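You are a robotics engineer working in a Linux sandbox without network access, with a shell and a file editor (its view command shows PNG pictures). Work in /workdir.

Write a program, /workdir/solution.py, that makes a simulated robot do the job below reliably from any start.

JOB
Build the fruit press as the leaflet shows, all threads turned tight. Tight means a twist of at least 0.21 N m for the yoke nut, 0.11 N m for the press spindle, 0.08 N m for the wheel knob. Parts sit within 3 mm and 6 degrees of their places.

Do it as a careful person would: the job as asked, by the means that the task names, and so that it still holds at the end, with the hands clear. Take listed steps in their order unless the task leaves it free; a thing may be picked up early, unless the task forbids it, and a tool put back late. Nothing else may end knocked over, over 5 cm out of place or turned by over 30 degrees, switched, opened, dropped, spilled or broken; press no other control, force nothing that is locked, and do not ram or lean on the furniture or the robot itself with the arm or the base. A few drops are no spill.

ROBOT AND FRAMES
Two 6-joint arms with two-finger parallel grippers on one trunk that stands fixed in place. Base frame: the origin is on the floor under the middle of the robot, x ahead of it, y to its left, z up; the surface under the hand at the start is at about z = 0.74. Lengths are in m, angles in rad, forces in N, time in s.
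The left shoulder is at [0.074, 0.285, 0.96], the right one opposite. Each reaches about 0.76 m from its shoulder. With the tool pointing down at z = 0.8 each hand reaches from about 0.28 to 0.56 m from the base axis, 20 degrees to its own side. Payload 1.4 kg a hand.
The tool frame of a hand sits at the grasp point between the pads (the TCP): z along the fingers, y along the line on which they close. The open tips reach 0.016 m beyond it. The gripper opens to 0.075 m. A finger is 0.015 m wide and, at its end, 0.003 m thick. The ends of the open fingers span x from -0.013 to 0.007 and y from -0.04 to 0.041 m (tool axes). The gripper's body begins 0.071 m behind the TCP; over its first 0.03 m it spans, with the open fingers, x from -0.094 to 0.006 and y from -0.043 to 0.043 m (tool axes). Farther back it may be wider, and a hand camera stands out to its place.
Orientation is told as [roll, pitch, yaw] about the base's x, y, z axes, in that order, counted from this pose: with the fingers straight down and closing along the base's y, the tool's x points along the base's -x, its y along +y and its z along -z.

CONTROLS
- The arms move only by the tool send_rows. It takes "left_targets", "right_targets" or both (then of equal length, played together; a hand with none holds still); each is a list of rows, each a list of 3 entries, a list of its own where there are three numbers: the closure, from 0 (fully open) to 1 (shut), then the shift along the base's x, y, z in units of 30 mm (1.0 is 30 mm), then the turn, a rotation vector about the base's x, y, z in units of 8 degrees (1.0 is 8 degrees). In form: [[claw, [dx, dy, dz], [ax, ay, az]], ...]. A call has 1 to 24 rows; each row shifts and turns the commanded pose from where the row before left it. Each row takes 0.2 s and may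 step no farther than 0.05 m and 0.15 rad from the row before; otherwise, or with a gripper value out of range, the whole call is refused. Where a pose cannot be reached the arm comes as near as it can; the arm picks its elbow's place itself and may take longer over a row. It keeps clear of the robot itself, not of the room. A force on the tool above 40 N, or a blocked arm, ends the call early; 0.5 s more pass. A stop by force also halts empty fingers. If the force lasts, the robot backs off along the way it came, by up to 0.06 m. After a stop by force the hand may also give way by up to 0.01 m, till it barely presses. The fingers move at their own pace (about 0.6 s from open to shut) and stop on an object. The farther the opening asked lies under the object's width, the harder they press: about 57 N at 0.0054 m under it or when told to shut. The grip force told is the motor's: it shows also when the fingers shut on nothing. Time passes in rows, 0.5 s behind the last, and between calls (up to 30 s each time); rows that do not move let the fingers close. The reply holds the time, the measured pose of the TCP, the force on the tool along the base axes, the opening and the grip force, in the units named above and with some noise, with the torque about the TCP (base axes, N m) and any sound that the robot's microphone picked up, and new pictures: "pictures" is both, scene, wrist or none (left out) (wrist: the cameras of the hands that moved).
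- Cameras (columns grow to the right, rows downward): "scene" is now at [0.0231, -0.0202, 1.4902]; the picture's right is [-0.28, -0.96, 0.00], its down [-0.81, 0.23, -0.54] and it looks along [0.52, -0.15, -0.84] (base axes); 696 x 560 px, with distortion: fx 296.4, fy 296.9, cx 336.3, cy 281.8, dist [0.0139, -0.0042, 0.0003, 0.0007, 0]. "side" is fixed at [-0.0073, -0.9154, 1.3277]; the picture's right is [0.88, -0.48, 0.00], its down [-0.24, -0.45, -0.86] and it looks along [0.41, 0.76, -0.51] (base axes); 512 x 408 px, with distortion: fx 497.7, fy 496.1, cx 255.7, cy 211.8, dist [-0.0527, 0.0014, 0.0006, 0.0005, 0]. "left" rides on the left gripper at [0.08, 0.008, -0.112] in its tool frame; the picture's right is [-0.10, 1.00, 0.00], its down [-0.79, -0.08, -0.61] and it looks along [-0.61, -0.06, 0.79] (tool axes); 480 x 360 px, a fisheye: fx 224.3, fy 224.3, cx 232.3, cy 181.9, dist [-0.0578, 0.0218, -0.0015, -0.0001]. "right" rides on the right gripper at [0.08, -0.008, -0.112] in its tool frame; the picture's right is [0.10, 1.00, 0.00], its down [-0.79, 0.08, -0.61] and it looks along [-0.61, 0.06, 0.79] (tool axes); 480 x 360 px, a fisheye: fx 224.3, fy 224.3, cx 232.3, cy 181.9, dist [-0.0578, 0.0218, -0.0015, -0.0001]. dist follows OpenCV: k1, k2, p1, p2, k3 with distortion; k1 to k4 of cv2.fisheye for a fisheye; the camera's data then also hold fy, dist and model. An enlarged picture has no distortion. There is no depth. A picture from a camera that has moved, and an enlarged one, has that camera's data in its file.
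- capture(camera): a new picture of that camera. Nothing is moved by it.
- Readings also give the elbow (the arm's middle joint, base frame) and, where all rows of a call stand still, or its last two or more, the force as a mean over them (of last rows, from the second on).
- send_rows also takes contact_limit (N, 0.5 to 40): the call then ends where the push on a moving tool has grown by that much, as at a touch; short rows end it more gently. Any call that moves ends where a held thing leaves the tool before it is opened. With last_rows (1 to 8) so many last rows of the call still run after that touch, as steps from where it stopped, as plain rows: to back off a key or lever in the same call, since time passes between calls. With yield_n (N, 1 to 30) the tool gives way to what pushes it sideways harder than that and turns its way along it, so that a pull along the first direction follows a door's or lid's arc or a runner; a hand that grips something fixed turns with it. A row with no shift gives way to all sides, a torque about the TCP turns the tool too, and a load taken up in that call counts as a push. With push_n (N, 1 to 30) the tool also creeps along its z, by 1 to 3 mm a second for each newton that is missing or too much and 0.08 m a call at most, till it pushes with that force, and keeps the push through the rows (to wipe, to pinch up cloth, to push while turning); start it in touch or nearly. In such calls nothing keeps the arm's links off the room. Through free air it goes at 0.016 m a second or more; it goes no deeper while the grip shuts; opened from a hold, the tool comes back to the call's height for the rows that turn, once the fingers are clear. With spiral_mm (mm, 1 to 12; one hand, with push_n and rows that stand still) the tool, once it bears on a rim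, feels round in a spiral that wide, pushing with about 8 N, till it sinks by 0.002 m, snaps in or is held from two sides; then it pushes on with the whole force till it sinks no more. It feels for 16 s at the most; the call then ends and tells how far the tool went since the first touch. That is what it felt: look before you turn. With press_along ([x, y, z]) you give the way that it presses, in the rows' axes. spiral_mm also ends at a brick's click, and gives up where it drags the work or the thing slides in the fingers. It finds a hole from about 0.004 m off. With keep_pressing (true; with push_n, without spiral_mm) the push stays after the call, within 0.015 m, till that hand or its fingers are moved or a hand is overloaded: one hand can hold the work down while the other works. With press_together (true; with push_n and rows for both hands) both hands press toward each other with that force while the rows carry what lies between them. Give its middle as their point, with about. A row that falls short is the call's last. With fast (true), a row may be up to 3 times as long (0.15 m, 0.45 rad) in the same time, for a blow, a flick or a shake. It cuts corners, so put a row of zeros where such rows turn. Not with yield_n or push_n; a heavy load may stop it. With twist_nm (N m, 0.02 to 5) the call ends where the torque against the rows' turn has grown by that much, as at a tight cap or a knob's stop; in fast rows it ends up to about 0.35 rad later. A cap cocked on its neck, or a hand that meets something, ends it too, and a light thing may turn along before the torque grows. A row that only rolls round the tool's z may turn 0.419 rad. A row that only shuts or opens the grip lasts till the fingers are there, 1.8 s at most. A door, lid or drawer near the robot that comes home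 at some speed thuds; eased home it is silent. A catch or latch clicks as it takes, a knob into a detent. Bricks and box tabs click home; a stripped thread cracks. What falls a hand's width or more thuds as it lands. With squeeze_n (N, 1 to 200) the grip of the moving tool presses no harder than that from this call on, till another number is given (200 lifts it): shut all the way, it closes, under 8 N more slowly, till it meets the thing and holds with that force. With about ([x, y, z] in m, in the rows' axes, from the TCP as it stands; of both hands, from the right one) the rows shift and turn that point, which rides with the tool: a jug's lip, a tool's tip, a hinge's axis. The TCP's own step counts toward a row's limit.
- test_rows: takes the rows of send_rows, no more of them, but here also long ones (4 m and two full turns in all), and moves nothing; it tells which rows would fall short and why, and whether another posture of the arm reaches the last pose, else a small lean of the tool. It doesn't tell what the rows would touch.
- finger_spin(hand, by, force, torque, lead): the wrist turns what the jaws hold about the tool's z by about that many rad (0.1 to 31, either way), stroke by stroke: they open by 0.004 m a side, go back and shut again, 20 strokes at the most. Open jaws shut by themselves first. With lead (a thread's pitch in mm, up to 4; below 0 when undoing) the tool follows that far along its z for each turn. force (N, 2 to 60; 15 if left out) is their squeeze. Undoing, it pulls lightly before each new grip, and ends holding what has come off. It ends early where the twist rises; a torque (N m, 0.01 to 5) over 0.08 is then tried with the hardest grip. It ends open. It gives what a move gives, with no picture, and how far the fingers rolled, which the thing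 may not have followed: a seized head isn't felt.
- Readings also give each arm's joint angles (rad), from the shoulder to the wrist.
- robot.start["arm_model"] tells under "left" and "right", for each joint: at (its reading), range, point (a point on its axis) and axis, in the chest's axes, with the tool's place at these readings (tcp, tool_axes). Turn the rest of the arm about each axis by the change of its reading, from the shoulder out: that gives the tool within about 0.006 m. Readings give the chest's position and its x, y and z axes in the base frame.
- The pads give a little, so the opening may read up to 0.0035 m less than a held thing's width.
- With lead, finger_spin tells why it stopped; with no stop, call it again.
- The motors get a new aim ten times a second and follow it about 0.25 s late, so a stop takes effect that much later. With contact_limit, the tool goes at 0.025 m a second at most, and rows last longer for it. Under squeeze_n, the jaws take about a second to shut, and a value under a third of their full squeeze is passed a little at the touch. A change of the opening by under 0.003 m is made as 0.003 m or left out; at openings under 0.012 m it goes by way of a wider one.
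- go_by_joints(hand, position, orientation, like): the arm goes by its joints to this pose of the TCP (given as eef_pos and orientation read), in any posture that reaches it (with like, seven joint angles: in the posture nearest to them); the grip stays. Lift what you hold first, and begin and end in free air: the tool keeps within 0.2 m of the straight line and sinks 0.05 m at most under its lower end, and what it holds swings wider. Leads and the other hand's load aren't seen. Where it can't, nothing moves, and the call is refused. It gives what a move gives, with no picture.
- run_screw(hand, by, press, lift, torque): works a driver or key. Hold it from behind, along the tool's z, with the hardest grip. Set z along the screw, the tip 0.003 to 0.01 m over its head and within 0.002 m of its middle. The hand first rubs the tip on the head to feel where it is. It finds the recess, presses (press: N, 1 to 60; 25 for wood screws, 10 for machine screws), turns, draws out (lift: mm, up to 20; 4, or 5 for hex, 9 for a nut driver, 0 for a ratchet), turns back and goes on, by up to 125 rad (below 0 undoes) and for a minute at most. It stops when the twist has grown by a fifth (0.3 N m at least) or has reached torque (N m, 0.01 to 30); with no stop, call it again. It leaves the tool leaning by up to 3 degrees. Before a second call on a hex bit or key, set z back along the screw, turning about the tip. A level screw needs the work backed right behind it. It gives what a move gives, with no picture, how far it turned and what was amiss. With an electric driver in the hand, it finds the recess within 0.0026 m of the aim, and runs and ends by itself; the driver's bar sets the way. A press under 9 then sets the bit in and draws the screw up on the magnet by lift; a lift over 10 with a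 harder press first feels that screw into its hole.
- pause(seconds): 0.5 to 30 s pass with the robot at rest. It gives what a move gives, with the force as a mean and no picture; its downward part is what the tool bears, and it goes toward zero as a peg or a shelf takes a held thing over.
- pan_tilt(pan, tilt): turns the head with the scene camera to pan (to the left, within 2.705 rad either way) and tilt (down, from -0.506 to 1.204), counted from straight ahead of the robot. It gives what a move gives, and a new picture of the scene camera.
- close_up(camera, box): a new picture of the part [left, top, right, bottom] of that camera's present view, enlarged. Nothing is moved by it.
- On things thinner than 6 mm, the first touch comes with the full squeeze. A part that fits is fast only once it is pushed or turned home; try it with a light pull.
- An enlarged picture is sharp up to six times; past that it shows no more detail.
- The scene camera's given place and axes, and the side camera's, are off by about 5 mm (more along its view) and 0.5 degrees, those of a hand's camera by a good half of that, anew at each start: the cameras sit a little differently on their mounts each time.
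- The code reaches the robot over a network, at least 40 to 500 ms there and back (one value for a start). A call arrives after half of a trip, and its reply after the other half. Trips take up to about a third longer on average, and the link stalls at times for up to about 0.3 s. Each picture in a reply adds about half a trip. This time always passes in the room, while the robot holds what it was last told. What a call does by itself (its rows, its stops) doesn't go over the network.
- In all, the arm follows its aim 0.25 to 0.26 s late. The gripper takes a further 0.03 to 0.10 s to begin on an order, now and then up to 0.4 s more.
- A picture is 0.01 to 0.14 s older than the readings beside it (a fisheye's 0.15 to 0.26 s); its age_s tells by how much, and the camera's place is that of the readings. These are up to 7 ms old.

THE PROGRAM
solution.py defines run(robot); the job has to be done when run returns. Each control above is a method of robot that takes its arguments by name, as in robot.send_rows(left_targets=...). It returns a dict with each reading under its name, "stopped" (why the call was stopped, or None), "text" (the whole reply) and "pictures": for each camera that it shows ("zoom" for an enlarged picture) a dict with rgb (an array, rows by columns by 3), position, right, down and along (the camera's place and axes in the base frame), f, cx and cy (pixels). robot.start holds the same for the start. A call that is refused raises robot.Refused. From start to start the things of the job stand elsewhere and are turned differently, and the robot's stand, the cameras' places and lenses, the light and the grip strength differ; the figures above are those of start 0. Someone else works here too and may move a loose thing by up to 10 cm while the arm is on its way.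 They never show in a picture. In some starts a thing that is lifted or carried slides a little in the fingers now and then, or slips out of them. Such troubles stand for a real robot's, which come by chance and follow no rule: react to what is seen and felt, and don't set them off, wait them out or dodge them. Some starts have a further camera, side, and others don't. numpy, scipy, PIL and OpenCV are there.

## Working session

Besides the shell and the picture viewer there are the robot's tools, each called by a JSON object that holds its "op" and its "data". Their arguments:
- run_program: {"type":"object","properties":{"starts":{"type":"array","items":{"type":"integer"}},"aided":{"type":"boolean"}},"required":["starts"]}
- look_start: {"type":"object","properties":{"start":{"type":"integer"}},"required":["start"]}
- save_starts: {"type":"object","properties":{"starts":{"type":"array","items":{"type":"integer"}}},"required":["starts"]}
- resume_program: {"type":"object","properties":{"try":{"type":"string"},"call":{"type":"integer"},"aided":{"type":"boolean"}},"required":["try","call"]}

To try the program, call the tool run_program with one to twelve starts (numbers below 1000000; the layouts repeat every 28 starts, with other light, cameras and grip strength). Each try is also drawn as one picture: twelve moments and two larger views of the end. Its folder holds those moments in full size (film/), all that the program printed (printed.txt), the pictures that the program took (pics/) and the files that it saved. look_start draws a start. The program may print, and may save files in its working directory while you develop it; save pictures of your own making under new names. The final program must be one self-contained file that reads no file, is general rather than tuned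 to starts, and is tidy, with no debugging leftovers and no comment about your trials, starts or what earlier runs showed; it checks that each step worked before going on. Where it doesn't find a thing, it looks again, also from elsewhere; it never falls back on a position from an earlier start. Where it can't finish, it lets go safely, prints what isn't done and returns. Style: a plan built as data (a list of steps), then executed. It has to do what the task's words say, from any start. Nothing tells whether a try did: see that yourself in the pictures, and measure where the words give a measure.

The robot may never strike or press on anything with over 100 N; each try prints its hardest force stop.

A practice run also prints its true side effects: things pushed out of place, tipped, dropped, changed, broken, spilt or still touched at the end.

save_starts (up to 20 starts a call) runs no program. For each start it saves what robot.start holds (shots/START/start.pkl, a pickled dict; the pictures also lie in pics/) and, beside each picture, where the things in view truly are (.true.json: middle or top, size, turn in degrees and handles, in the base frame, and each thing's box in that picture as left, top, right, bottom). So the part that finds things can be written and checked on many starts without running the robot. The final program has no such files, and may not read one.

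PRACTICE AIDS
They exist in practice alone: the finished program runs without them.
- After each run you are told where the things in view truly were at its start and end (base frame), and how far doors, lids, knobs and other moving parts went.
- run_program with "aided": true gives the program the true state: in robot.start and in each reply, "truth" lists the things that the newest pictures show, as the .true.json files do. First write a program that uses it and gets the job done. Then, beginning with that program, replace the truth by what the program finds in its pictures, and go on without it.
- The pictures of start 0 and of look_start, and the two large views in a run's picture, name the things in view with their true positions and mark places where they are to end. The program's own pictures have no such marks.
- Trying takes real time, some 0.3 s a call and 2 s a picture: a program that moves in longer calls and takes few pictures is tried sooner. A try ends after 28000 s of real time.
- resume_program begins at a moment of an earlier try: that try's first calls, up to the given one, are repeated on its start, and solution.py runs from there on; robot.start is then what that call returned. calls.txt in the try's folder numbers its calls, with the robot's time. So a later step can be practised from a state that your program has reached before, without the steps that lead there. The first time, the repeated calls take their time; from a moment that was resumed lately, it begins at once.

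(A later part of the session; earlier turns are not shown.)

```bash
cd /workdir; for s in 20 21 23; do echo == $s; python3 dev/sm.py runs/041_start$s | cut -c1-200 | head -60; done
```

```text
== 20
== runs/041_start20
13 knob right 0/0 10/10 1.2 >table @6 calls 6+0 looks 3 (74.2 84.9 0.0 0.0 0.0 -45.0)
19 knob right 0/0 10/10 1.1 >table @18 put@25 calls 6+9 looks 4 (-0.4 1.4 0.0 0.0 0.0 0.0)
  34 PULL (-89.9 3.6 0.0)
  46 NOTE mishap the press base does not follow
  46 PULL (-89.9 4.1 0.0)
72 sieve left 0/0 10/10 2.0 @71 calls 8+0 looks 3 (-278.4 51.2 -22.0 0.0 0.0 100.6)
80 sieve left 0/0 10/10 2.0 @79 put@86 calls 6+14 looks 6 (0.5 -0.1 -0.4 -0.1 -0.1 -0.0)
100 stave 10 right 0/0 10/6 1.7 @99 put@109 calls 9+12 looks 5 (0.1 -0.2 0.0 -0.0 -0.1 1.1)
121 stave 5 right 10/10 10/10 1.6 @120 put@129 calls 8+11 looks 5 (0.1 -0.2 -0.1 0.3 0.8 0.4)
140 stave 9 right 0/0 10/10 1.6 @139 put@146 calls 6+13 looks 5 (-0.1 -0.0 0.0 0.0 0.7 0.2)
159 stave 4 right 0/0 10/10 1.5 @158 put@165 calls 6+11 looks 5 (0.5 -0.2 -0.0 0.2 -0.3 0.7)
176 stave 8 right 0/0 10/10 1.6 @175 put@184 calls 8+13 looks 5 (0.5 -0.0 -0.2 -0.3 -0.1 -0.5)
197 stave 3 right 10/10 10/10 4.0 @196 put@204 calls 7+13 looks 5 (0.1 -0.1 -0.1 -0.3 0.7 0.1)
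217 stave 7 right 10/10 10/6 2.1 @216 put@224 calls 7+14 looks 5 (-0.3 0.2 0.4 -0.5 -0.2 0.4)
238 stave 2 right 0/0 10/10 2.2 @237 put@245 calls 7+13 looks 5 (0.2 0.1 0.0 0.1 -0.5 0.8)
258 stave 6 right 30/30 10/10 4.1 @257 put@264 calls 6+14 looks 5 (-0.3 0.0 0.2 -0.4 -0.2 -0.1)
278 stave 1 right 10/10 10/10 1.6 @277 put@286 calls 8+14 looks 5 (0.0 0.1 -0.1 -0.4 0.2 -0.6)
300 hoop left 30/30 10/10 5.9 @299 put@309 calls 9+17 looks 7 (-0.3 -0.9 0.0 0.2 0.1 -0.4)
326 press block right 10/10 10/10 1.5 @325 put@333 calls 7+17 looks 7 (-0.3 0.5 -0.5 0.2 -0.3 -0.0)
350 thrust cap right 0/0 10/10 1.4 @349 put@357 calls 7+11 looks 5 (0.1 -0.2 0.2 -0.7 -0.2 0.0)
368 yoke right 0/0 10/10 1.7 @367 put@375 calls 7+10 looks 5 (0.0 0.0 -0.7 -0.1 0.1 0.2)
385 second nut right 0/0 10/10 3.8 @384 put@393
  404 NOTE caught True screw@404
  439 TEXT stopped in row 5 (right hand): the torque grew by the amount asked; the commanded pose is now the measured one stopped in row
  441 TEXT stopped in row 5 (right hand): the torque grew by the amount asked; the commanded pose is now the measured one stopped in row
  442 SCREWED second nut True calls 8+53 looks 6 (-0.2 -0.1 0.8 -1.3 0.4 -18.2)
446 first nut right 0/0 10/10 1.7 @445 put@453
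  464 NOTE caught True screw@464
  494 TEXT stopped in row 4 (right hand): the torque grew by the amount asked; the commanded pose is now the measured one stopped in row
  496 TEXT stopped in row 5 (right hand): the torque grew by the amount asked; the commanded pose is now the measured one stopped in row
  497 SCREWED first nut True calls 7+48 looks 6 (0.3 -0.1 -0.5 -0.5 -0.9 -8.5)
501 spindle right 10/10 10/10 3.6 @500 calls 5+0 looks 3 (152.6 -265.3 -105.2 -0.2 -0.3 44.9)
506 spindle right 10/10 10/10 3.6 @503 put@513 screw@521
  546 TEXT stopped in row 15 (right hand): the torque grew by the amount asked; the commanded pose is now the measured one stopped in ro
  548 TEXT stopped in row 4 (right hand): the torque grew by the amount asked; the commanded pose is now the measured one stopped in row
  549 SCREWED spindle True calls 7+40 looks 5 (-0.2 -0.4 0.8 -0.0 -0.8 0.9)
553 hand wheel left 40/39 10/10 6.4 @552 put@560 calls 7+15 looks 6 (0.1 -0.2 0.5 -0.9 -0.1 -0.0)
575 knob right 10/10 10/10 7.9 >table @574 put@584 calls 9+9 looks 4 (1.4 0.1 0.0 0.0 0.0 0.0)
593 knob right 10/11 10/10 3.3 @592 put@600
  633 NOTE caught True screw@633
  677 TEXT stopped in row 14 (right hand): the torque grew by the amount asked; the commanded pose is now the measured one stopped in ro
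  679 TEXT stopped in row 4 (right hand): the torque grew by the amount asked; the commanded pose is now the measured one stopped in row
  680 SCREWED knob True calls 7+84 looks 10 (-0.5 -0.1 3.4 -0.4 -0.1 0.3)
== 21
== runs/041_start21
13 yoke right 0/0 10/10 1.4 >table @6 calls 6+0 looks 3 (-68.1 1.5 0.0 0.0 0.0 173.7)
19 yoke right 0/0 10/10 1.4 >table @18
  24 NOTE mishap the yoke is not where it was
  24 MISSING yoke []
  33 FOUND yoke (473 -333 752) tilt 0 None
  33 NOTE still missing []
33 thrust cap right 0/0 10/6 1.9 >table @26 put@39 calls 6+9 looks 4 (1.2 0.6 0.0 0.0 0.0 0.0)
48 first nut right 20/20 10/10 2.7 >table @47 put@56 calls 8+9 looks 4 (-2.9 0.5 0.0 0.0 0.0 0.0)
65 second nut right 10/10 10/10 2.0 >table @64 put@72 calls 7+9 looks 4 (-1.6 1.2 0.0 0.0 0.0 0.0)
81 knob right 0/0 10/10 1.6 >table @80 put@90 calls 9+10 looks 4 (-2.0 -0.4 0.0 0.0 0.0 -0.0)
  100 PULL (-182.0 -83.0 0.0)
  108 PULL (-179.0 -63.6 0.0)
  128 NOTE mishap the press base does not follow
  128 PULL (-160.7 -81.1 0.0)
  149 PULL (-146.3 -64.7 0.0)
  168 TEXT stopped in row 2 (right hand): the arm was blocked; the commanded pose is now the measured one stopped in row 2 (right hand):
  171 TEXT stopped in row 3 (right hand): the arm was blocked; the commanded pose is now the measured one stopped in row 3 (right hand):
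  182 PULL (-96.2 -53.3 0.0)
  202 TEXT stopped in row 2 (right hand): the arm was blocked; the commanded pose is now the measured one stopped in row 2 (right hand):
  204 TEXT stopped in row 5 (right hand): the arm was blocked; the commanded pose is now the measured one stopped in row 5 (right hand):
  214 PULL (-41.4 -28.0 0.0)
  237 PULL (-8.4 -5.5 0.0)
  256 PULL (-8.5 -5.3 0.0)
  275 PULL (-8.5 -5.3 0.0)
289 sieve left 0/0 10/10 1.5 @288 put@297 calls 8+17 looks 7 (0.9 -0.3 -0.5 -0.2 -0.2 -0.3)
314 stave 1 right 30/30 10/10 4.1 @313 put@322 calls 8+13 looks 5 (0.1 0.1 -0.0 -0.3 -0.5 0.2)
335 stave 6 right 10/10 10/10 1.6 @334 put@341 calls 6+11 looks 5 (-0.4 0.1 -0.0 -0.5 -0.1 0.5)
352 stave 2 right 10/10 10/10 2.1 @351 put@358 calls 6+12 looks 5 (-0.7 0.1 0.1 -0.4 0.7 1.4)
370 stave 7 right 10/10 10/6 2.7 @369 put@376 calls 6+13 looks 5 (-0.0 0.1 0.0 0.0 -0.5 -0.4)
389 stave 3 right 10/10 10/6 2.3 @388 put@396 calls 7+12 looks 5 (-0.3 0.1 0.1 -0.4 0.0 0.7)
408 stave 8 right 10/10 10/10 3.8 @407 put@416 calls 8+13 looks 5 (-0.1 0.0 -0.1 0.1 -0.2 0.5)
429 stave 4 right 0/0 10/10 1.9 @428 put@436 calls 7+13 looks 5 (-1.8 -0.2 -0.2 0.4 1.4 0.8)
449 stave 9 right 10/10 10/10 1.9 @448 put@457 calls 8+14 looks 5 (0.1 -0.1 -0.0 0.2 -0.0 0.3)
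471 stave 5 right 20/20 10/10 3.4 @470 put@478 calls 7+13 looks 5 (0.5 0.0 -0.0 0.8 -0.2 0.3)
491 stave 10 right 0/0 10/10 20.7 >table @490 put@497 calls 6+9 looks 4 (2.0 -1.0 0.0 0.0 0.0 1.1)
506 stave 10 left 30/30 10/10 4.3 @505 put@515 calls 9+12 looks 5 (-0.4 0.0 0.0 -0.5 0.4 -1.0)
527 hoop left 50/50 10/10 9.7 @526 put@535 calls 8+16 looks 7 (0.7 0.4 0.1 0.1 -0.2 0.4)
551 press block right 30/30 10/10 4.1 @550 put@557 calls 6+15 looks 6 (-1.3 -0.2 -0.1 -0.1 -0.6 -0.0)
572 thrust cap right 10/11 10/10 1.6 @571 put@578 calls 6+11 looks 5 (-0.1 0.0 0.4 0.6 0.3 -0.0)
589 yoke right 10/10 10/10 2.2 @588 put@595 calls 6+10 looks 5 (-0.1 -0.3 -0.2 -0.5 -0.1 -0.3)
605 first nut right 0/0 10/10 2.1 @604 put@615
  627 NOTE caught True screw@627
  658 TEXT stopped in row 5 (right hand): the torque grew by the amount asked; the commanded pose is now the measured one stopped in row
  660 TEXT stopped in row 6 (right hand): the torque grew by the amount asked; the commanded pose is now the measured one stopped in row
  661 SCREWED first nut True calls 10+50 looks 5 (0.0 0.4 0.1 0.8 -0.1 -20.8)
665 second nut right 20/20 10/10 5.3 @664 put@672
  688 NOTE caught True screw@688
  728 TEXT stopped in row 5 (right hand): the torque grew by the amount asked; the commanded pose is now the measured one stopped in row
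  730 TEXT stopped in row 5 (right hand): the torque grew by the amount asked; the commanded pose is now the measured one stopped in row
  731 SCREWED second nut True calls 7+63 looks 6 (0.0 -0.6 0.0 0.1 0.8 -14.1)
735 spindle right 30/30 10/10 8.5 @734 calls 5+0 looks 3 (284.7 -217.4 -105.3 -0.2 -0.6 2.5)
740 spindle right 30/30 10/10 8.3 @737 put@747 calls 7+13 looks 5 (0.1 -0.0 17.9 0.4 -0.2 0.1) screw@768
  793 TEXT stopped in row 17 (right hand): the torque grew by the amount asked; the commanded pose is now the measured one stopped in ro
  796 TEXT stopped in row 4 (right hand): the torque grew by the amount asked; the commanded pose is now the measured one stopped in row
  797 SCREWED spindle True
801 hand wheel left 30/30 10/10 4.6 @800 put@808 calls 7+15 looks 6 (0.2 -0.1 0.5 -0.5 0.1 -0.1)
823 knob right 20/20 10/10 5.6 @822 put@830
  848 NOTE caught True screw@848
  891 TEXT stopped in row 17 (right hand): the torque grew by the amount asked; the commanded pose is now the measured one stopped in ro
== 23
== runs/041_start23
  13 PULL (-62.8 -30.9 0.0)
  19 PULL (-62.8 -30.9 0.0)
  37 TEXT stopped in row 2 (right hand): the arm was blocked; the commanded pose is now the measured one stopped in row 2 (right hand):
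  40 TEXT stopped in row 3 (right hand): the arm was blocked; the commanded pose is now the measured one stopped in row 3 (right hand):
  42 TEXT stopped in row 5 (right hand): the arm was blocked; the commanded pose is now the measured one stopped in row 5 (right hand):
49 knob right 0/0 10/10 1.1 >table @48 put@56 calls 7+9 looks 4 (1.1 2.2 0.0 0.0 0.0 0.0)
  65 PULL (-19.6 -4.0 0.0)
85 sieve right 0/0 10/10 1.9 @84 put@93 calls 8+13 looks 6 (0.7 0.2 -0.3 -0.1 -0.1 -0.0)
106 stave 10 right 20/20 10/10 2.6 @105 put@113 calls 7+12 looks 5 (-0.2 -0.2 0.0 0.4 -0.2 0.8)
125 stave 5 right 0/0 10/10 1.5 @124 put@131 calls 6+13 looks 5 (-0.4 0.0 -0.3 0.0 0.1 -0.5)
144 stave 9 right 0/0 10/6 1.9 @143 put@151 calls 7+11 looks 5 (-0.2 0.0 -0.0 -0.5 -0.2 1.2)
162 stave 4 right 0/0 10/10 1.4 @161 put@170 calls 8+11 looks 5 (0.2 -0.0 -0.1 -0.4 0.1 0.2)
181 stave 8 right 0/0 10/10 1.7 @180 put@187 calls 6+14 looks 5 (0.3 -0.1 -0.2 0.2 0.6 -0.9)
201 stave 3 right 0/0 10/6 2.0 @200 put@208 calls 7+12 looks 5 (-0.1 0.1 -0.0 -0.3 -0.1 -0.6)
220 stave 7 right 0/0 10/10 2.2 @219 put@228 calls 8+12 looks 5 (-0.0 -0.2 -0.1 0.0 -0.3 -0.1)
240 stave 2 right 0/0 10/10 2.4 @239 put@247 calls 7+12 looks 5 (1.8 0.2 -0.1 -0.2 -1.8 0.5)
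259 stave 6 right 10/10 10/10 1.7 @258 put@266 calls 7+14 looks 5 (0.0 0.1 -0.1 -0.3 0.2 -0.2)
280 stave 1 right 30/30 10/10 4.1 @279 put@286 calls 6+13 looks 5 (-0.1 0.0 -0.0 -0.6 -0.0 -0.3)
299 hoop right 40/40 10/10 6.8 @298 put@308 calls 9+17 looks 8 (0.4 1.8 0.2 0.3 -0.1 0.2)
325 press block right 20/20 10/10 2.4 @324 put@331 calls 6+14 looks 6 (-0.7 0.2 -0.1 0.2 -0.4 -0.0)
345 thrust cap right 0/1 10/10 1.2 @344 put@353 calls 8+11 looks 6 (-0.4 0.2 0.1 -0.6 0.6 -0.0)
364 yoke right 0/0 10/10 1.7 @363 put@371 calls 7+12 looks 5 (-0.3 0.1 -0.9 -0.3 0.1 0.1)
383 first nut right 0/0 10/10 1.4 @382 put@389
  399 NOTE caught True screw@399
  430 TEXT stopped in row 7 (right hand): the torque grew by the amount asked; the commanded pose is now the measured one stopped in row
  432 TEXT stopped in row 7 (right hand): the torque grew by the amount asked; the commanded pose is now the measured one stopped in row
  433 SCREWED first nut True calls 6+48 looks 5 (-0.1 0.1 0.6 -0.9 0.8 -31.9)
437 second nut left 50/50 10/10 16.6 >table @436 calls 8+0 looks 3 (255.4 311.8 0.0 0.0 0.0 30.0)
445 second nut left 50/50 10/10 15.8 >table @444 put@452 calls 7+10 looks 4 (6.8 -2.2 0.0 0.0 0.0 0.0)
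462 second nut right 10/10 10/10 3.1 @461 put@470
  480 NOTE caught True screw@480
  516 TEXT stopped in row 18 (right hand): the torque grew by the amount asked; the commanded pose is now the measured one stopped in ro
  519 TEXT stopped in row 11 (right hand): the torque grew by the amount asked; the commanded pose is now the measured one stopped in ro
  521 TEXT stopped in row 4 (right hand): the torque grew by the amount asked; the commanded pose is now the measured one stopped in row
  522 SCREWED second nut True calls 8+56 looks 5 (-0.3 -1.1 0.4 1.6 -0.3 -37.0)
526 spindle right 10/10 10/10 3.6 @525 calls 5+0 looks 3 (12.7 235.7 -105.1 -0.0 0.4 -32.7)
531 spindle right 10/10 10/10 3.6 @528 put@538 screw@545
  568 TEXT stopped in row 17 (right hand): the torque grew by the amount asked; the commanded pose is now the measured one stopped in ro
  571 TEXT stopped in row 4 (right hand): the torque grew by the amount asked; the commanded pose is now the measured one stopped in row
  572 SCREWED spindle True calls 7+38 looks 5 (-0.0 0.4 1.2 -0.2 0.2 0.4)
576 hand wheel left 0/0 10/10 6.3 >table @575 put@584 calls 8+9 looks 4 (-4.0 -2.2 0.0 0.0 0.0 0.3)
593 hand wheel right 10/10 10/10 2.0 @592 put@601 calls 8+15 looks 6 (-0.7 -0.1 0.5 0.1 -0.3 0.6)
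616 knob right 0/0 10/10 4.9 @615 put@623
  634 NOTE caught True screw@634
  661 TEXT stopped in row 1 (right hand): the torque grew by the amount asked; the commanded pose is now the measured one stopped in row
  664 TEXT stopped in row 4 (right hand): the torque grew by the amount asked; the commanded pose is now the measured one stopped in row
  665 SCREWED knob True calls 7+46 looks 5 (0.0 0.8 1.3 -2.0 -0.3 1.3)
```

```bash
cd /workdir; awk -F'[][]' '$2>=234 && $2<=290' runs/041_start21/log.txt | cut -c1-170 | head -70; echo; awk -F'[][]' '$2>=33 && $2<=72' runs/041_start20/log.txt | cut -c1-170 | head -60
```

```text
[234]  r rows3 z39 lag (4.2 6.7 1.3) (1.2 -0.9 -0.0) F (1 -0 -3) M (-0.07 0.29 0.01) w3.5
[235]  r rows1 z39 lag (1.2 4.2 1.0) (0.7 -0.2 -0.0) F (0 -0 0) M (0.04 0.04 -0.04) w24.4
[236]  r rows6 z66 lag (1.4 3.4 2.8) (0.3 0.2 0.0) F (-0 -0 -1) M (0.05 0.01 0.01) w24.4
[237]  LOOK r corr (0.5 -0.1 1.0) (-0.1 -0.2 -0.0) base:1087/74/69(9.2 6.8 0.0) 0.3s
[237] PULL (-8.4 -5.5 0.0)
[237] STATE pull 4781c345bff5 call 236 t 459.7
[238]  r rows1 z81 lag (1.5 3.8 1.4) (0.4 0.1 0.0) F (1 -0 -2) M (0.05 -0.04 0.00) w24.4
[239]  r rows4 z78 lag (0.8 1.0 -0.8) (-0.1 -0.1 -0.0) F (-1 -1 0) M (0.02 0.02 -0.04) w24.4
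[240]  LOOK r corr (-1.2 -0.4 -1.0) (-0.1 0.1 0.1) base:715/69/63 sieve:367/58/51 6:112/78/75 wheel:105/62/44 0.2s
[241]  LOOK r corr (0.4 -0.1 -0.4) (-0.1 -0.2 0.0) base:1157/73/70(0.1 0.0 0.0) 0.1s
[242]  r rows9 z60 lag (-0.3 0.8 0.6) (-0.0 0.3 0.1) F (1 1 1) M (-0.01 0.00 -0.03) w24.4
[243]  r rows5 z41 lag (-1.9 -0.5 -0.4) (-0.3 0.1 -0.2) F (1 -1 1) M (0.01 0.01 0.02) w24.4
[244]  r rows1 z40 lag (2.3 1.7 -0.9) (0.4 -0.4 1.4) F (0 0 2) M (0.15 0.04 0.33) w4.1
[245]  r rows3 z38 lag (5.6 3.3 -2.1) (0.7 -1.2 0.4) F (8 4 -8) M (-0.12 0.26 0.00) w4.1
[246]  r rows2 z38 lag (5.5 3.1 -2.2) (0.7 -1.2 0.4) F (7 4 -10) M (-0.16 0.22 -0.01) w4.1
[247]  r rows2 z38 lag (5.4 3.1 -2.2) (0.7 -1.2 0.5) F (9 4 -8) M (-0.18 0.28 -0.03) w4.1
[248]  r rows2 z37 lag (5.2 3.0 -2.3) (0.6 -1.2 0.5) F (8 3 -9) M (-0.06 0.23 -0.03) w4.1
[249]  r rows2 z37 lag (5.1 2.9 -2.3) (0.6 -1.2 0.5) F (8 3 -10) M (-0.13 0.22 0.03) w4.1
[250]  r rows2 z38 lag (4.9 2.4 -2.2) (0.6 -1.2 0.5) F (10 5 -10) M (-0.12 0.28 -0.05) w4.1
[251]  r rows2 z38 lag (4.8 2.3 -2.2) (0.6 -1.2 0.5) F (10 4 -9) M (-0.14 0.27 0.00) w4.1
[252]  r rows2 z38 lag (4.7 2.2 -2.2) (0.5 -1.1 0.5) F (11 5 -9) M (-0.16 0.25 -0.01) w4.1
[253]  r rows2 z37 lag (2.7 2.8 -0.1) (0.8 -0.9 0.2) F (3 3 -4) M (-0.16 0.34 -0.08) w4.1
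[254]  r rows1 z37 lag (3.0 2.6 -0.6) (0.9 -0.8 0.1) F (-0 -1 -0) M (-0.01 -0.05 0.03) w24.9
[255]  r rows6 z67 lag (2.1 3.3 1.5) (0.2 -0.5 0.5) F (0 1 -2) M (-0.03 -0.01 -0.03) w24.9
[256]  LOOK r corr (-2.7 -3.1 -1.0) (-0.9 0.4 0.1) base:1243/57/48(1.8 -3.1 0.0) 0.1s
[256] PULL (-8.5 -5.3 0.0)
[256] STATE pull 53ad0498da2f call 255 t 487.8
[257]  r rows4 z130 lag (1.7 2.1 2.0) (0.2 -0.4 0.5) F (1 1 -1) M (0.08 -0.03 0.00) w24.9
[258]  r rows9 z65 lag (-0.6 0.4 0.2) (-0.1 -0.2 -0.0) F (1 -0 1) M (-0.01 0.05 -0.05) w24.9
[259]  LOOK r corr (1.0 0.8 0.5) (0.6 -0.4 -0.0) base:725/70/67 sieve:351/56/44 wheel:105/61/46 6:87/90/85 0.2s
[260]  LOOK r corr (0.3 -0.1 -0.5) (-0.1 -0.1 0.1) base:1082/76/72(-0.0 0.4 0.0) sieve:281/67/62 wheel:44/66/52 0.2s
[261]  r rows11 z59 lag (-0.9 0.0 -0.7) (-0.1 0.1 0.1) F (1 -0 1) M (-0.01 -0.02 -0.02) w24.9
[262]  r rows4 z40 lag (0.2 0.4 -1.1) (0.0 -0.0 0.1) F (-0 0 1) M (0.00 0.03 -0.01) w24.9
[263]  r rows1 z38 lag (0.1 -0.7 -1.4) (0.1 -0.1 -2.3) F (1 0 0) M (-0.24 0.21 -0.55) w4.9
[264]  r rows3 z36 lag (4.9 3.5 -2.7) (0.4 -0.9 -0.5) F (8 4 -7) M (-0.29 0.41 -0.07) w4.9
[265]  r rows2 z36 lag (4.9 3.3 -2.7) (0.3 -0.9 -0.6) F (9 4 -8) M (-0.30 0.47 -0.08) w4.9
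[266]  r rows2 z35 lag (4.7 3.1 -2.9) (0.5 -0.9 -0.5) F (9 5 -9) M (-0.32 0.40 -0.08) w5.2
[267]  r rows2 z35 lag (4.6 3.1 -2.7) (0.5 -1.0 -0.5) F (9 5 -9) M (-0.19 0.46 -0.04) w5.2
[268]  r rows2 z36 lag (4.7 2.9 -2.7) (0.6 -1.2 -0.6) F (10 6 -10) M (-0.24 0.38 -0.14) w4.9
[269]  r rows2 z35 lag (4.5 2.9 -2.8) (0.6 -1.1 -0.5) F (7 5 -10) M (-0.21 0.36 -0.11) w4.9
[270]  r rows2 z35 lag (4.4 2.8 -2.8) (0.6 -1.1 -0.5) F (9 5 -10) M (-0.21 0.40 -0.13) w4.9
[271]  r rows2 z35 lag (4.3 2.7 -2.8) (0.6 -1.1 -0.5) F (9 5 -9) M (-0.19 0.36 -0.15) w4.9
[272]  r rows2 z35 lag (3.0 2.1 -0.0) (0.5 -0.6 -0.3) F (2 -0 -1) M (-0.15 0.38 -0.03) w4.9
[273]  r rows1 z36 lag (2.2 2.1 0.6) (0.5 -0.6 -0.1) F (1 1 -1) M (0.04 0.01 -0.01) w24.9
[274]  r rows6 z68 lag (2.5 1.9 3.4) (0.4 -0.5 -0.2) F (1 0 -1) M (0.05 0.01 0.00) w24.9
[275]  LOOK r corr (-1.8 -1.5 -1.3) (-0.5 0.3 0.0) base:1118/62/48(2.5 -3.1 0.0) sieve:315/41/17 wheel:61/40/22 0.2s
[275] PULL (-8.5 -5.3 0.0)
[275] STATE pull d377c2584349 call 274 t 517.3
[276]  r rows1 z68 lag (3.2 2.6 3.3) (0.4 -0.4 -0.2) F (-0 -1 -0) M (0.01 -0.04 0.01) w24.9
[277]  r rows4 z66 lag (1.7 0.4 1.4) (0.4 -0.6 -0.2) F (0 -0 0) M (-0.01 0.03 -0.03) w24.9
[278]  LOOK r corr (0.1 0.6 1.0) (0.3 -0.2 0.0) base:731/70/68 sieve:351/57/48 wheel:107/60/45 6:93/86/78 0.2s
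[279]  LOOK r corr (0.3 -0.1 -0.3) (-0.1 -0.1 0.0) base:1095/76/72(0.1 0.3 0.0) sieve:298/66/61 wheel:52/69/55 0.2s
[280]  r rows11 z58 lag (-0.6 0.1 -1.8) (-0.0 0.1 -0.0) F (1 -0 1) M (-0.03 0.03 -0.02) w24.9
[281]  r rows4 z39 lag (0.3 0.6 -1.4) (-0.0 0.1 0.0) F (0 -1 2) M (0.00 0.05 0.00) w24.9
[282]  r rows1 z38 lag (-0.0 -0.1 -1.3) (-0.2 0.0 -2.2) F (-0 0 1) M (-0.09 0.18 -0.56) w4.9
[283]  r rows3 z35 lag (4.8 2.6 -2.9) (0.2 -0.4 -0.5) F (9 4 -8) M (-0.32 0.45 -0.11) w4.9
[284]  r rows2 z35 lag (4.7 2.4 -3.0) (0.5 -0.8 -0.5) F (8 4 -10) M (-0.33 0.40 -0.08) w4.9
[285]  r rows2 z35 lag (4.6 2.4 -3.0) (0.4 -0.8 -0.5) F (8 4 -9) M (-0.25 0.49 -0.09) w4.9
[286]  r rows2 z35 lag (2.0 1.9 -0.3) (0.4 -0.4 -0.1) F (2 0 -5) M (-0.22 0.43 0.04) w4.9
[287]  r rows1 z35 lag (2.5 1.8 -0.5) (0.5 -0.3 -0.2) F (-1 -0 -0) M (-0.02 -0.01 -0.01) w24.9
[288]  r rows6 z68 lag (0.5 0.6 2.3) (-0.3 0.0 -0.2) F (-0 0 0) M (0.00 -0.01 0.01) w24.9
[289]  LOOK r corr (-0.8 -1.6 -1.2) (-0.6 0.1 0.1) base:1103/63/48(2.5 -2.9 0.0) sieve:281/31/13 wheel:44/34/18 0.2s
[289] STEP lay the sieve in the dish
[289] CARRY sieve left tilt 0/0 gaps 10/10 cost 1.5 to press base (0 0 22)
[289] STATE carry 2b840caf852e call 288 t 539.0
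[290]  r rows4 z130 lag (0.8 2.1 3.5) (-0.1 -0.3 -0.1) F (1 -1 -1) M (0.05 0.00 0.00) w24.9

[33]  r rows6 z53 lag (6.1 1.5 5.0) (0.3 -0.7 0.1) F (0 -0 -1) M (0.03 0.00 -0.04) w46.7
[34]  LOOK r corr (-0.5 0.5 1.8) (0.6 -0.3 -0.1) knob:125/61/58(-1.1 1.0 0.0) rack:154/60/51 cap:150/79/65 10:119/69/53 0.2s
[34] PLACED knob (-0.4 1.4 0.0 0.0 0.0 0.0)
[34] PULL (-89.9 3.6 0.0)
[34] STATE pull 59ecb3851a35 call 33 t 66.7
[35]  r rows4 z129 lag (2.9 0.9 3.1) (0.3 -0.5 0.3) F (1 -0 -1) M (-0.02 -0.03 -0.01) w46.7
[36]  r rows11 z65 lag (0.1 0.3 -0.1) (0.4 0.4 0.2) F (-0 0 1) M (0.01 0.05 0.01) w24.8
[37]  LOOK r corr (-0.4 0.2 0.1) (-0.4 -0.1 0.0) base:648/78/73 sieve:242/32/12 hoop:167/70/60 cap:82/93/91 0.2s
[38]  LOOK r corr (0.2 -0.6 -0.3) (-0.2 -0.0 0.1) base:880/71/63(-0.2 -0.1 0.0) sieve:327/44/18 hoop:278/79/66 nut:43/78/72 0.2s
[39]  r rows12 z60 lag (0.2 -0.3 -0.1) (0.1 0.2 0.1) F (0 -0 0) M (0.02 0.04 -0.03) w24.8
[40]  r rows5 z41 lag (-0.7 -0.4 0.1) (0.1 0.2 -0.0) F (0 -0 1) M (-0.05 0.03 0.00) w24.8
[41]  r rows1 z41 lag (1.4 0.6 -0.3) (-0.0 -0.3 -0.7) F (1 -1 2) M (0.07 0.08 -0.09) w3.2
[42]  r rows3 z45 lag (13.6 1.0 4.5) (0.6 -2.6 -0.4) F (9 1 -4) M (-0.08 0.36 -0.03) w3.5
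[43]  r rows1 z45 lag (3.1 -0.7 -0.0) (-0.0 -0.6 -0.1) F (1 -0 -3) M (-0.05 0.36 -0.06) w3.5
[44]  r rows1 z45 lag (3.1 -0.5 0.2) (0.1 -0.6 -0.2) F (1 0 -1) M (-0.02 0.00 0.01) w24.6
[45]  r rows5 z69 lag (2.6 0.5 2.8) (-0.1 -0.4 -0.0) F (0 -0 -0) M (0.02 -0.02 -0.01) w24.6
[46]  LOOK r corr (-0.9 -1.0 -3.1) (-0.2 0.4 -0.1) base:961/73/66(1.4 -2.1 0.0) sieve:309/47/21 hoop:266/78/68 nut:25/68/58 0.2s
[46] NOTE mishap the press base does not follow
[46] STATE recover 3a3dcd2c7a70 call 45 t 83.3
[46] PULL (-89.9 4.1 0.0)
[46] STATE pull 3a3dcd2c7a70 call 45 t 83.3
[47]  r rows1 z68 lag (2.3 0.7 2.5) (-0.3 -0.2 -0.1) F (1 -1 -1) M (-0.01 -0.05 0.02) w24.6
[48]  r rows4 z64 lag (1.6 -0.2 -0.9) (0.1 -0.2 -0.2) F (0 1 1) M (0.04 0.02 0.01) w24.6
[49]  LOOK r corr (-0.3 0.4 1.2) (0.4 -0.1 -0.0) base:650/79/76 sieve:182/37/9 hoop:164/70/62 cap:82/97/96 0.2s
[50]  LOOK r corr (0.1 -0.6 -0.1) (-0.2 0.0 0.0) base:895/71/61(-0.1 -0.2 0.0) sieve:309/49/16 hoop:273/80/68 nut:36/77/72 0.2s
[51]  r rows12 z60 lag (-0.3 -0.5 -0.0) (-0.1 0.3 -0.0) F (0 -0 2) M (0.02 0.03 0.01) w24.6
[52]  r rows4 z41 lag (-1.0 -0.3 0.5) (-0.1 0.1 0.2) F (1 -1 1) M (0.01 0.05 -0.03) w24.6
[53]  r rows1 z41 lag (1.9 -0.0 -0.5) (0.0 -0.5 -0.9) F (1 0 3) M (-0.05 0.27 -0.34) w3.2
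[54]  r rows3 z43 lag (12.6 0.2 2.5) (0.8 -2.1 -0.6) F (10 0 -6) M (-0.06 0.31 -0.05) w3.5
[55]  r rows2 z43 lag (14.9 0.4 2.3) (0.9 -2.5 -0.6) F (11 1 -6) M (-0.02 0.42 -0.07) w3.7
[56]  r rows2 z43 lag (15.0 0.7 2.1) (1.0 -2.9 -0.6) F (13 -0 -5) M (0.01 0.36 -0.06) w3.7
[57]  r rows2 z43 lag (14.7 1.0 1.9) (1.0 -2.8 -0.6) F (14 -1 -7) M (0.15 0.35 -0.02) w3.7
[58]  r rows2 z43 lag (14.6 1.3 1.9) (1.1 -2.7 -0.6) F (16 -0 -6) M (0.11 0.16 -0.04) w3.7
[59]  r rows2 z43 lag (11.4 1.7 1.9) (1.0 -2.3 -0.8) F (15 -1 -5) M (0.12 0.13 0.03) w3.7
[60]  r rows2 z43 lag (10.1 1.5 2.0) (1.0 -1.8 -0.8) F (16 -1 -5) M (0.13 0.10 0.09) w3.7
[61]  r rows2 z43 lag (7.9 1.9 2.1) (0.8 -1.6 -0.8) F (16 0 -4) M (0.16 0.09 0.07) w3.5
[62]  r rows2 z43 lag (7.7 1.7 2.1) (0.9 -1.6 -0.7) F (17 0 -4) M (0.08 0.10 -0.03) w3.5
[63]  r rows2 z43 lag (7.4 1.9 2.3) (0.9 -1.4 -0.7) F (17 -1 -4) M (0.07 0.09 0.04) w3.5
[64]  r rows2 z43 lag (4.7 2.1 2.6) (0.6 -1.0 -0.7) F (17 -1 -4) M (-0.02 -0.04 0.02) w3.5
[65]  r rows2 z43 lag (3.2 1.0 2.3) (0.6 -0.6 -0.5) F (16 0 -2) M (0.04 0.01 0.04) w3.5
[66]  r rows2 z43 lag (3.4 0.7 2.2) (0.8 -0.6 -0.6) F (16 -0 -5) M (0.12 -0.05 0.01) w3.5
[67]  r rows2 z44 lag (3.8 0.6 2.8) (0.9 -0.7 -0.3) F (16 -0 -3) M (0.09 -0.02 0.05) w3.5
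[68]  r rows2 z44 lag (-1.2 1.5 3.3) (0.7 0.1 -0.4) F (15 -1 -2) M (0.09 -0.09 0.07) w3.2
[69]  r rows3 z45 lag (7.3 -0.5 1.1) (-0.0 -1.6 -0.2) F (2 -2 0) M (0.18 0.09 0.04) w3.2
[70]  r rows1 z46 lag (5.9 -0.9 1.6) (-0.0 -1.6 -0.2) F (2 1 0) M (-0.01 -0.05 0.04) w24.4
[71]  r rows5 z68 lag (4.3 0.4 3.8) (-0.4 -0.8 -0.2) F (-1 -0 0) M (0.03 -0.05 0.04) w24.4
[72]  LOOK r corr (0.0 -0.4 -1.3) (-0.2 0.1 -0.0) base:909/72/61(7.3 -1.7 0.0) hoop:293/78/61 nut:77/74/68 sieve:70/33/11 0.3s
[72] STEP lay the sieve in the dish
[72] CARRY sieve left tilt 0/0 gaps 10/10 cost 2.0 to press base (0 0 22)
[72] STATE carry 129473c15995 call 71 t 112.6
```

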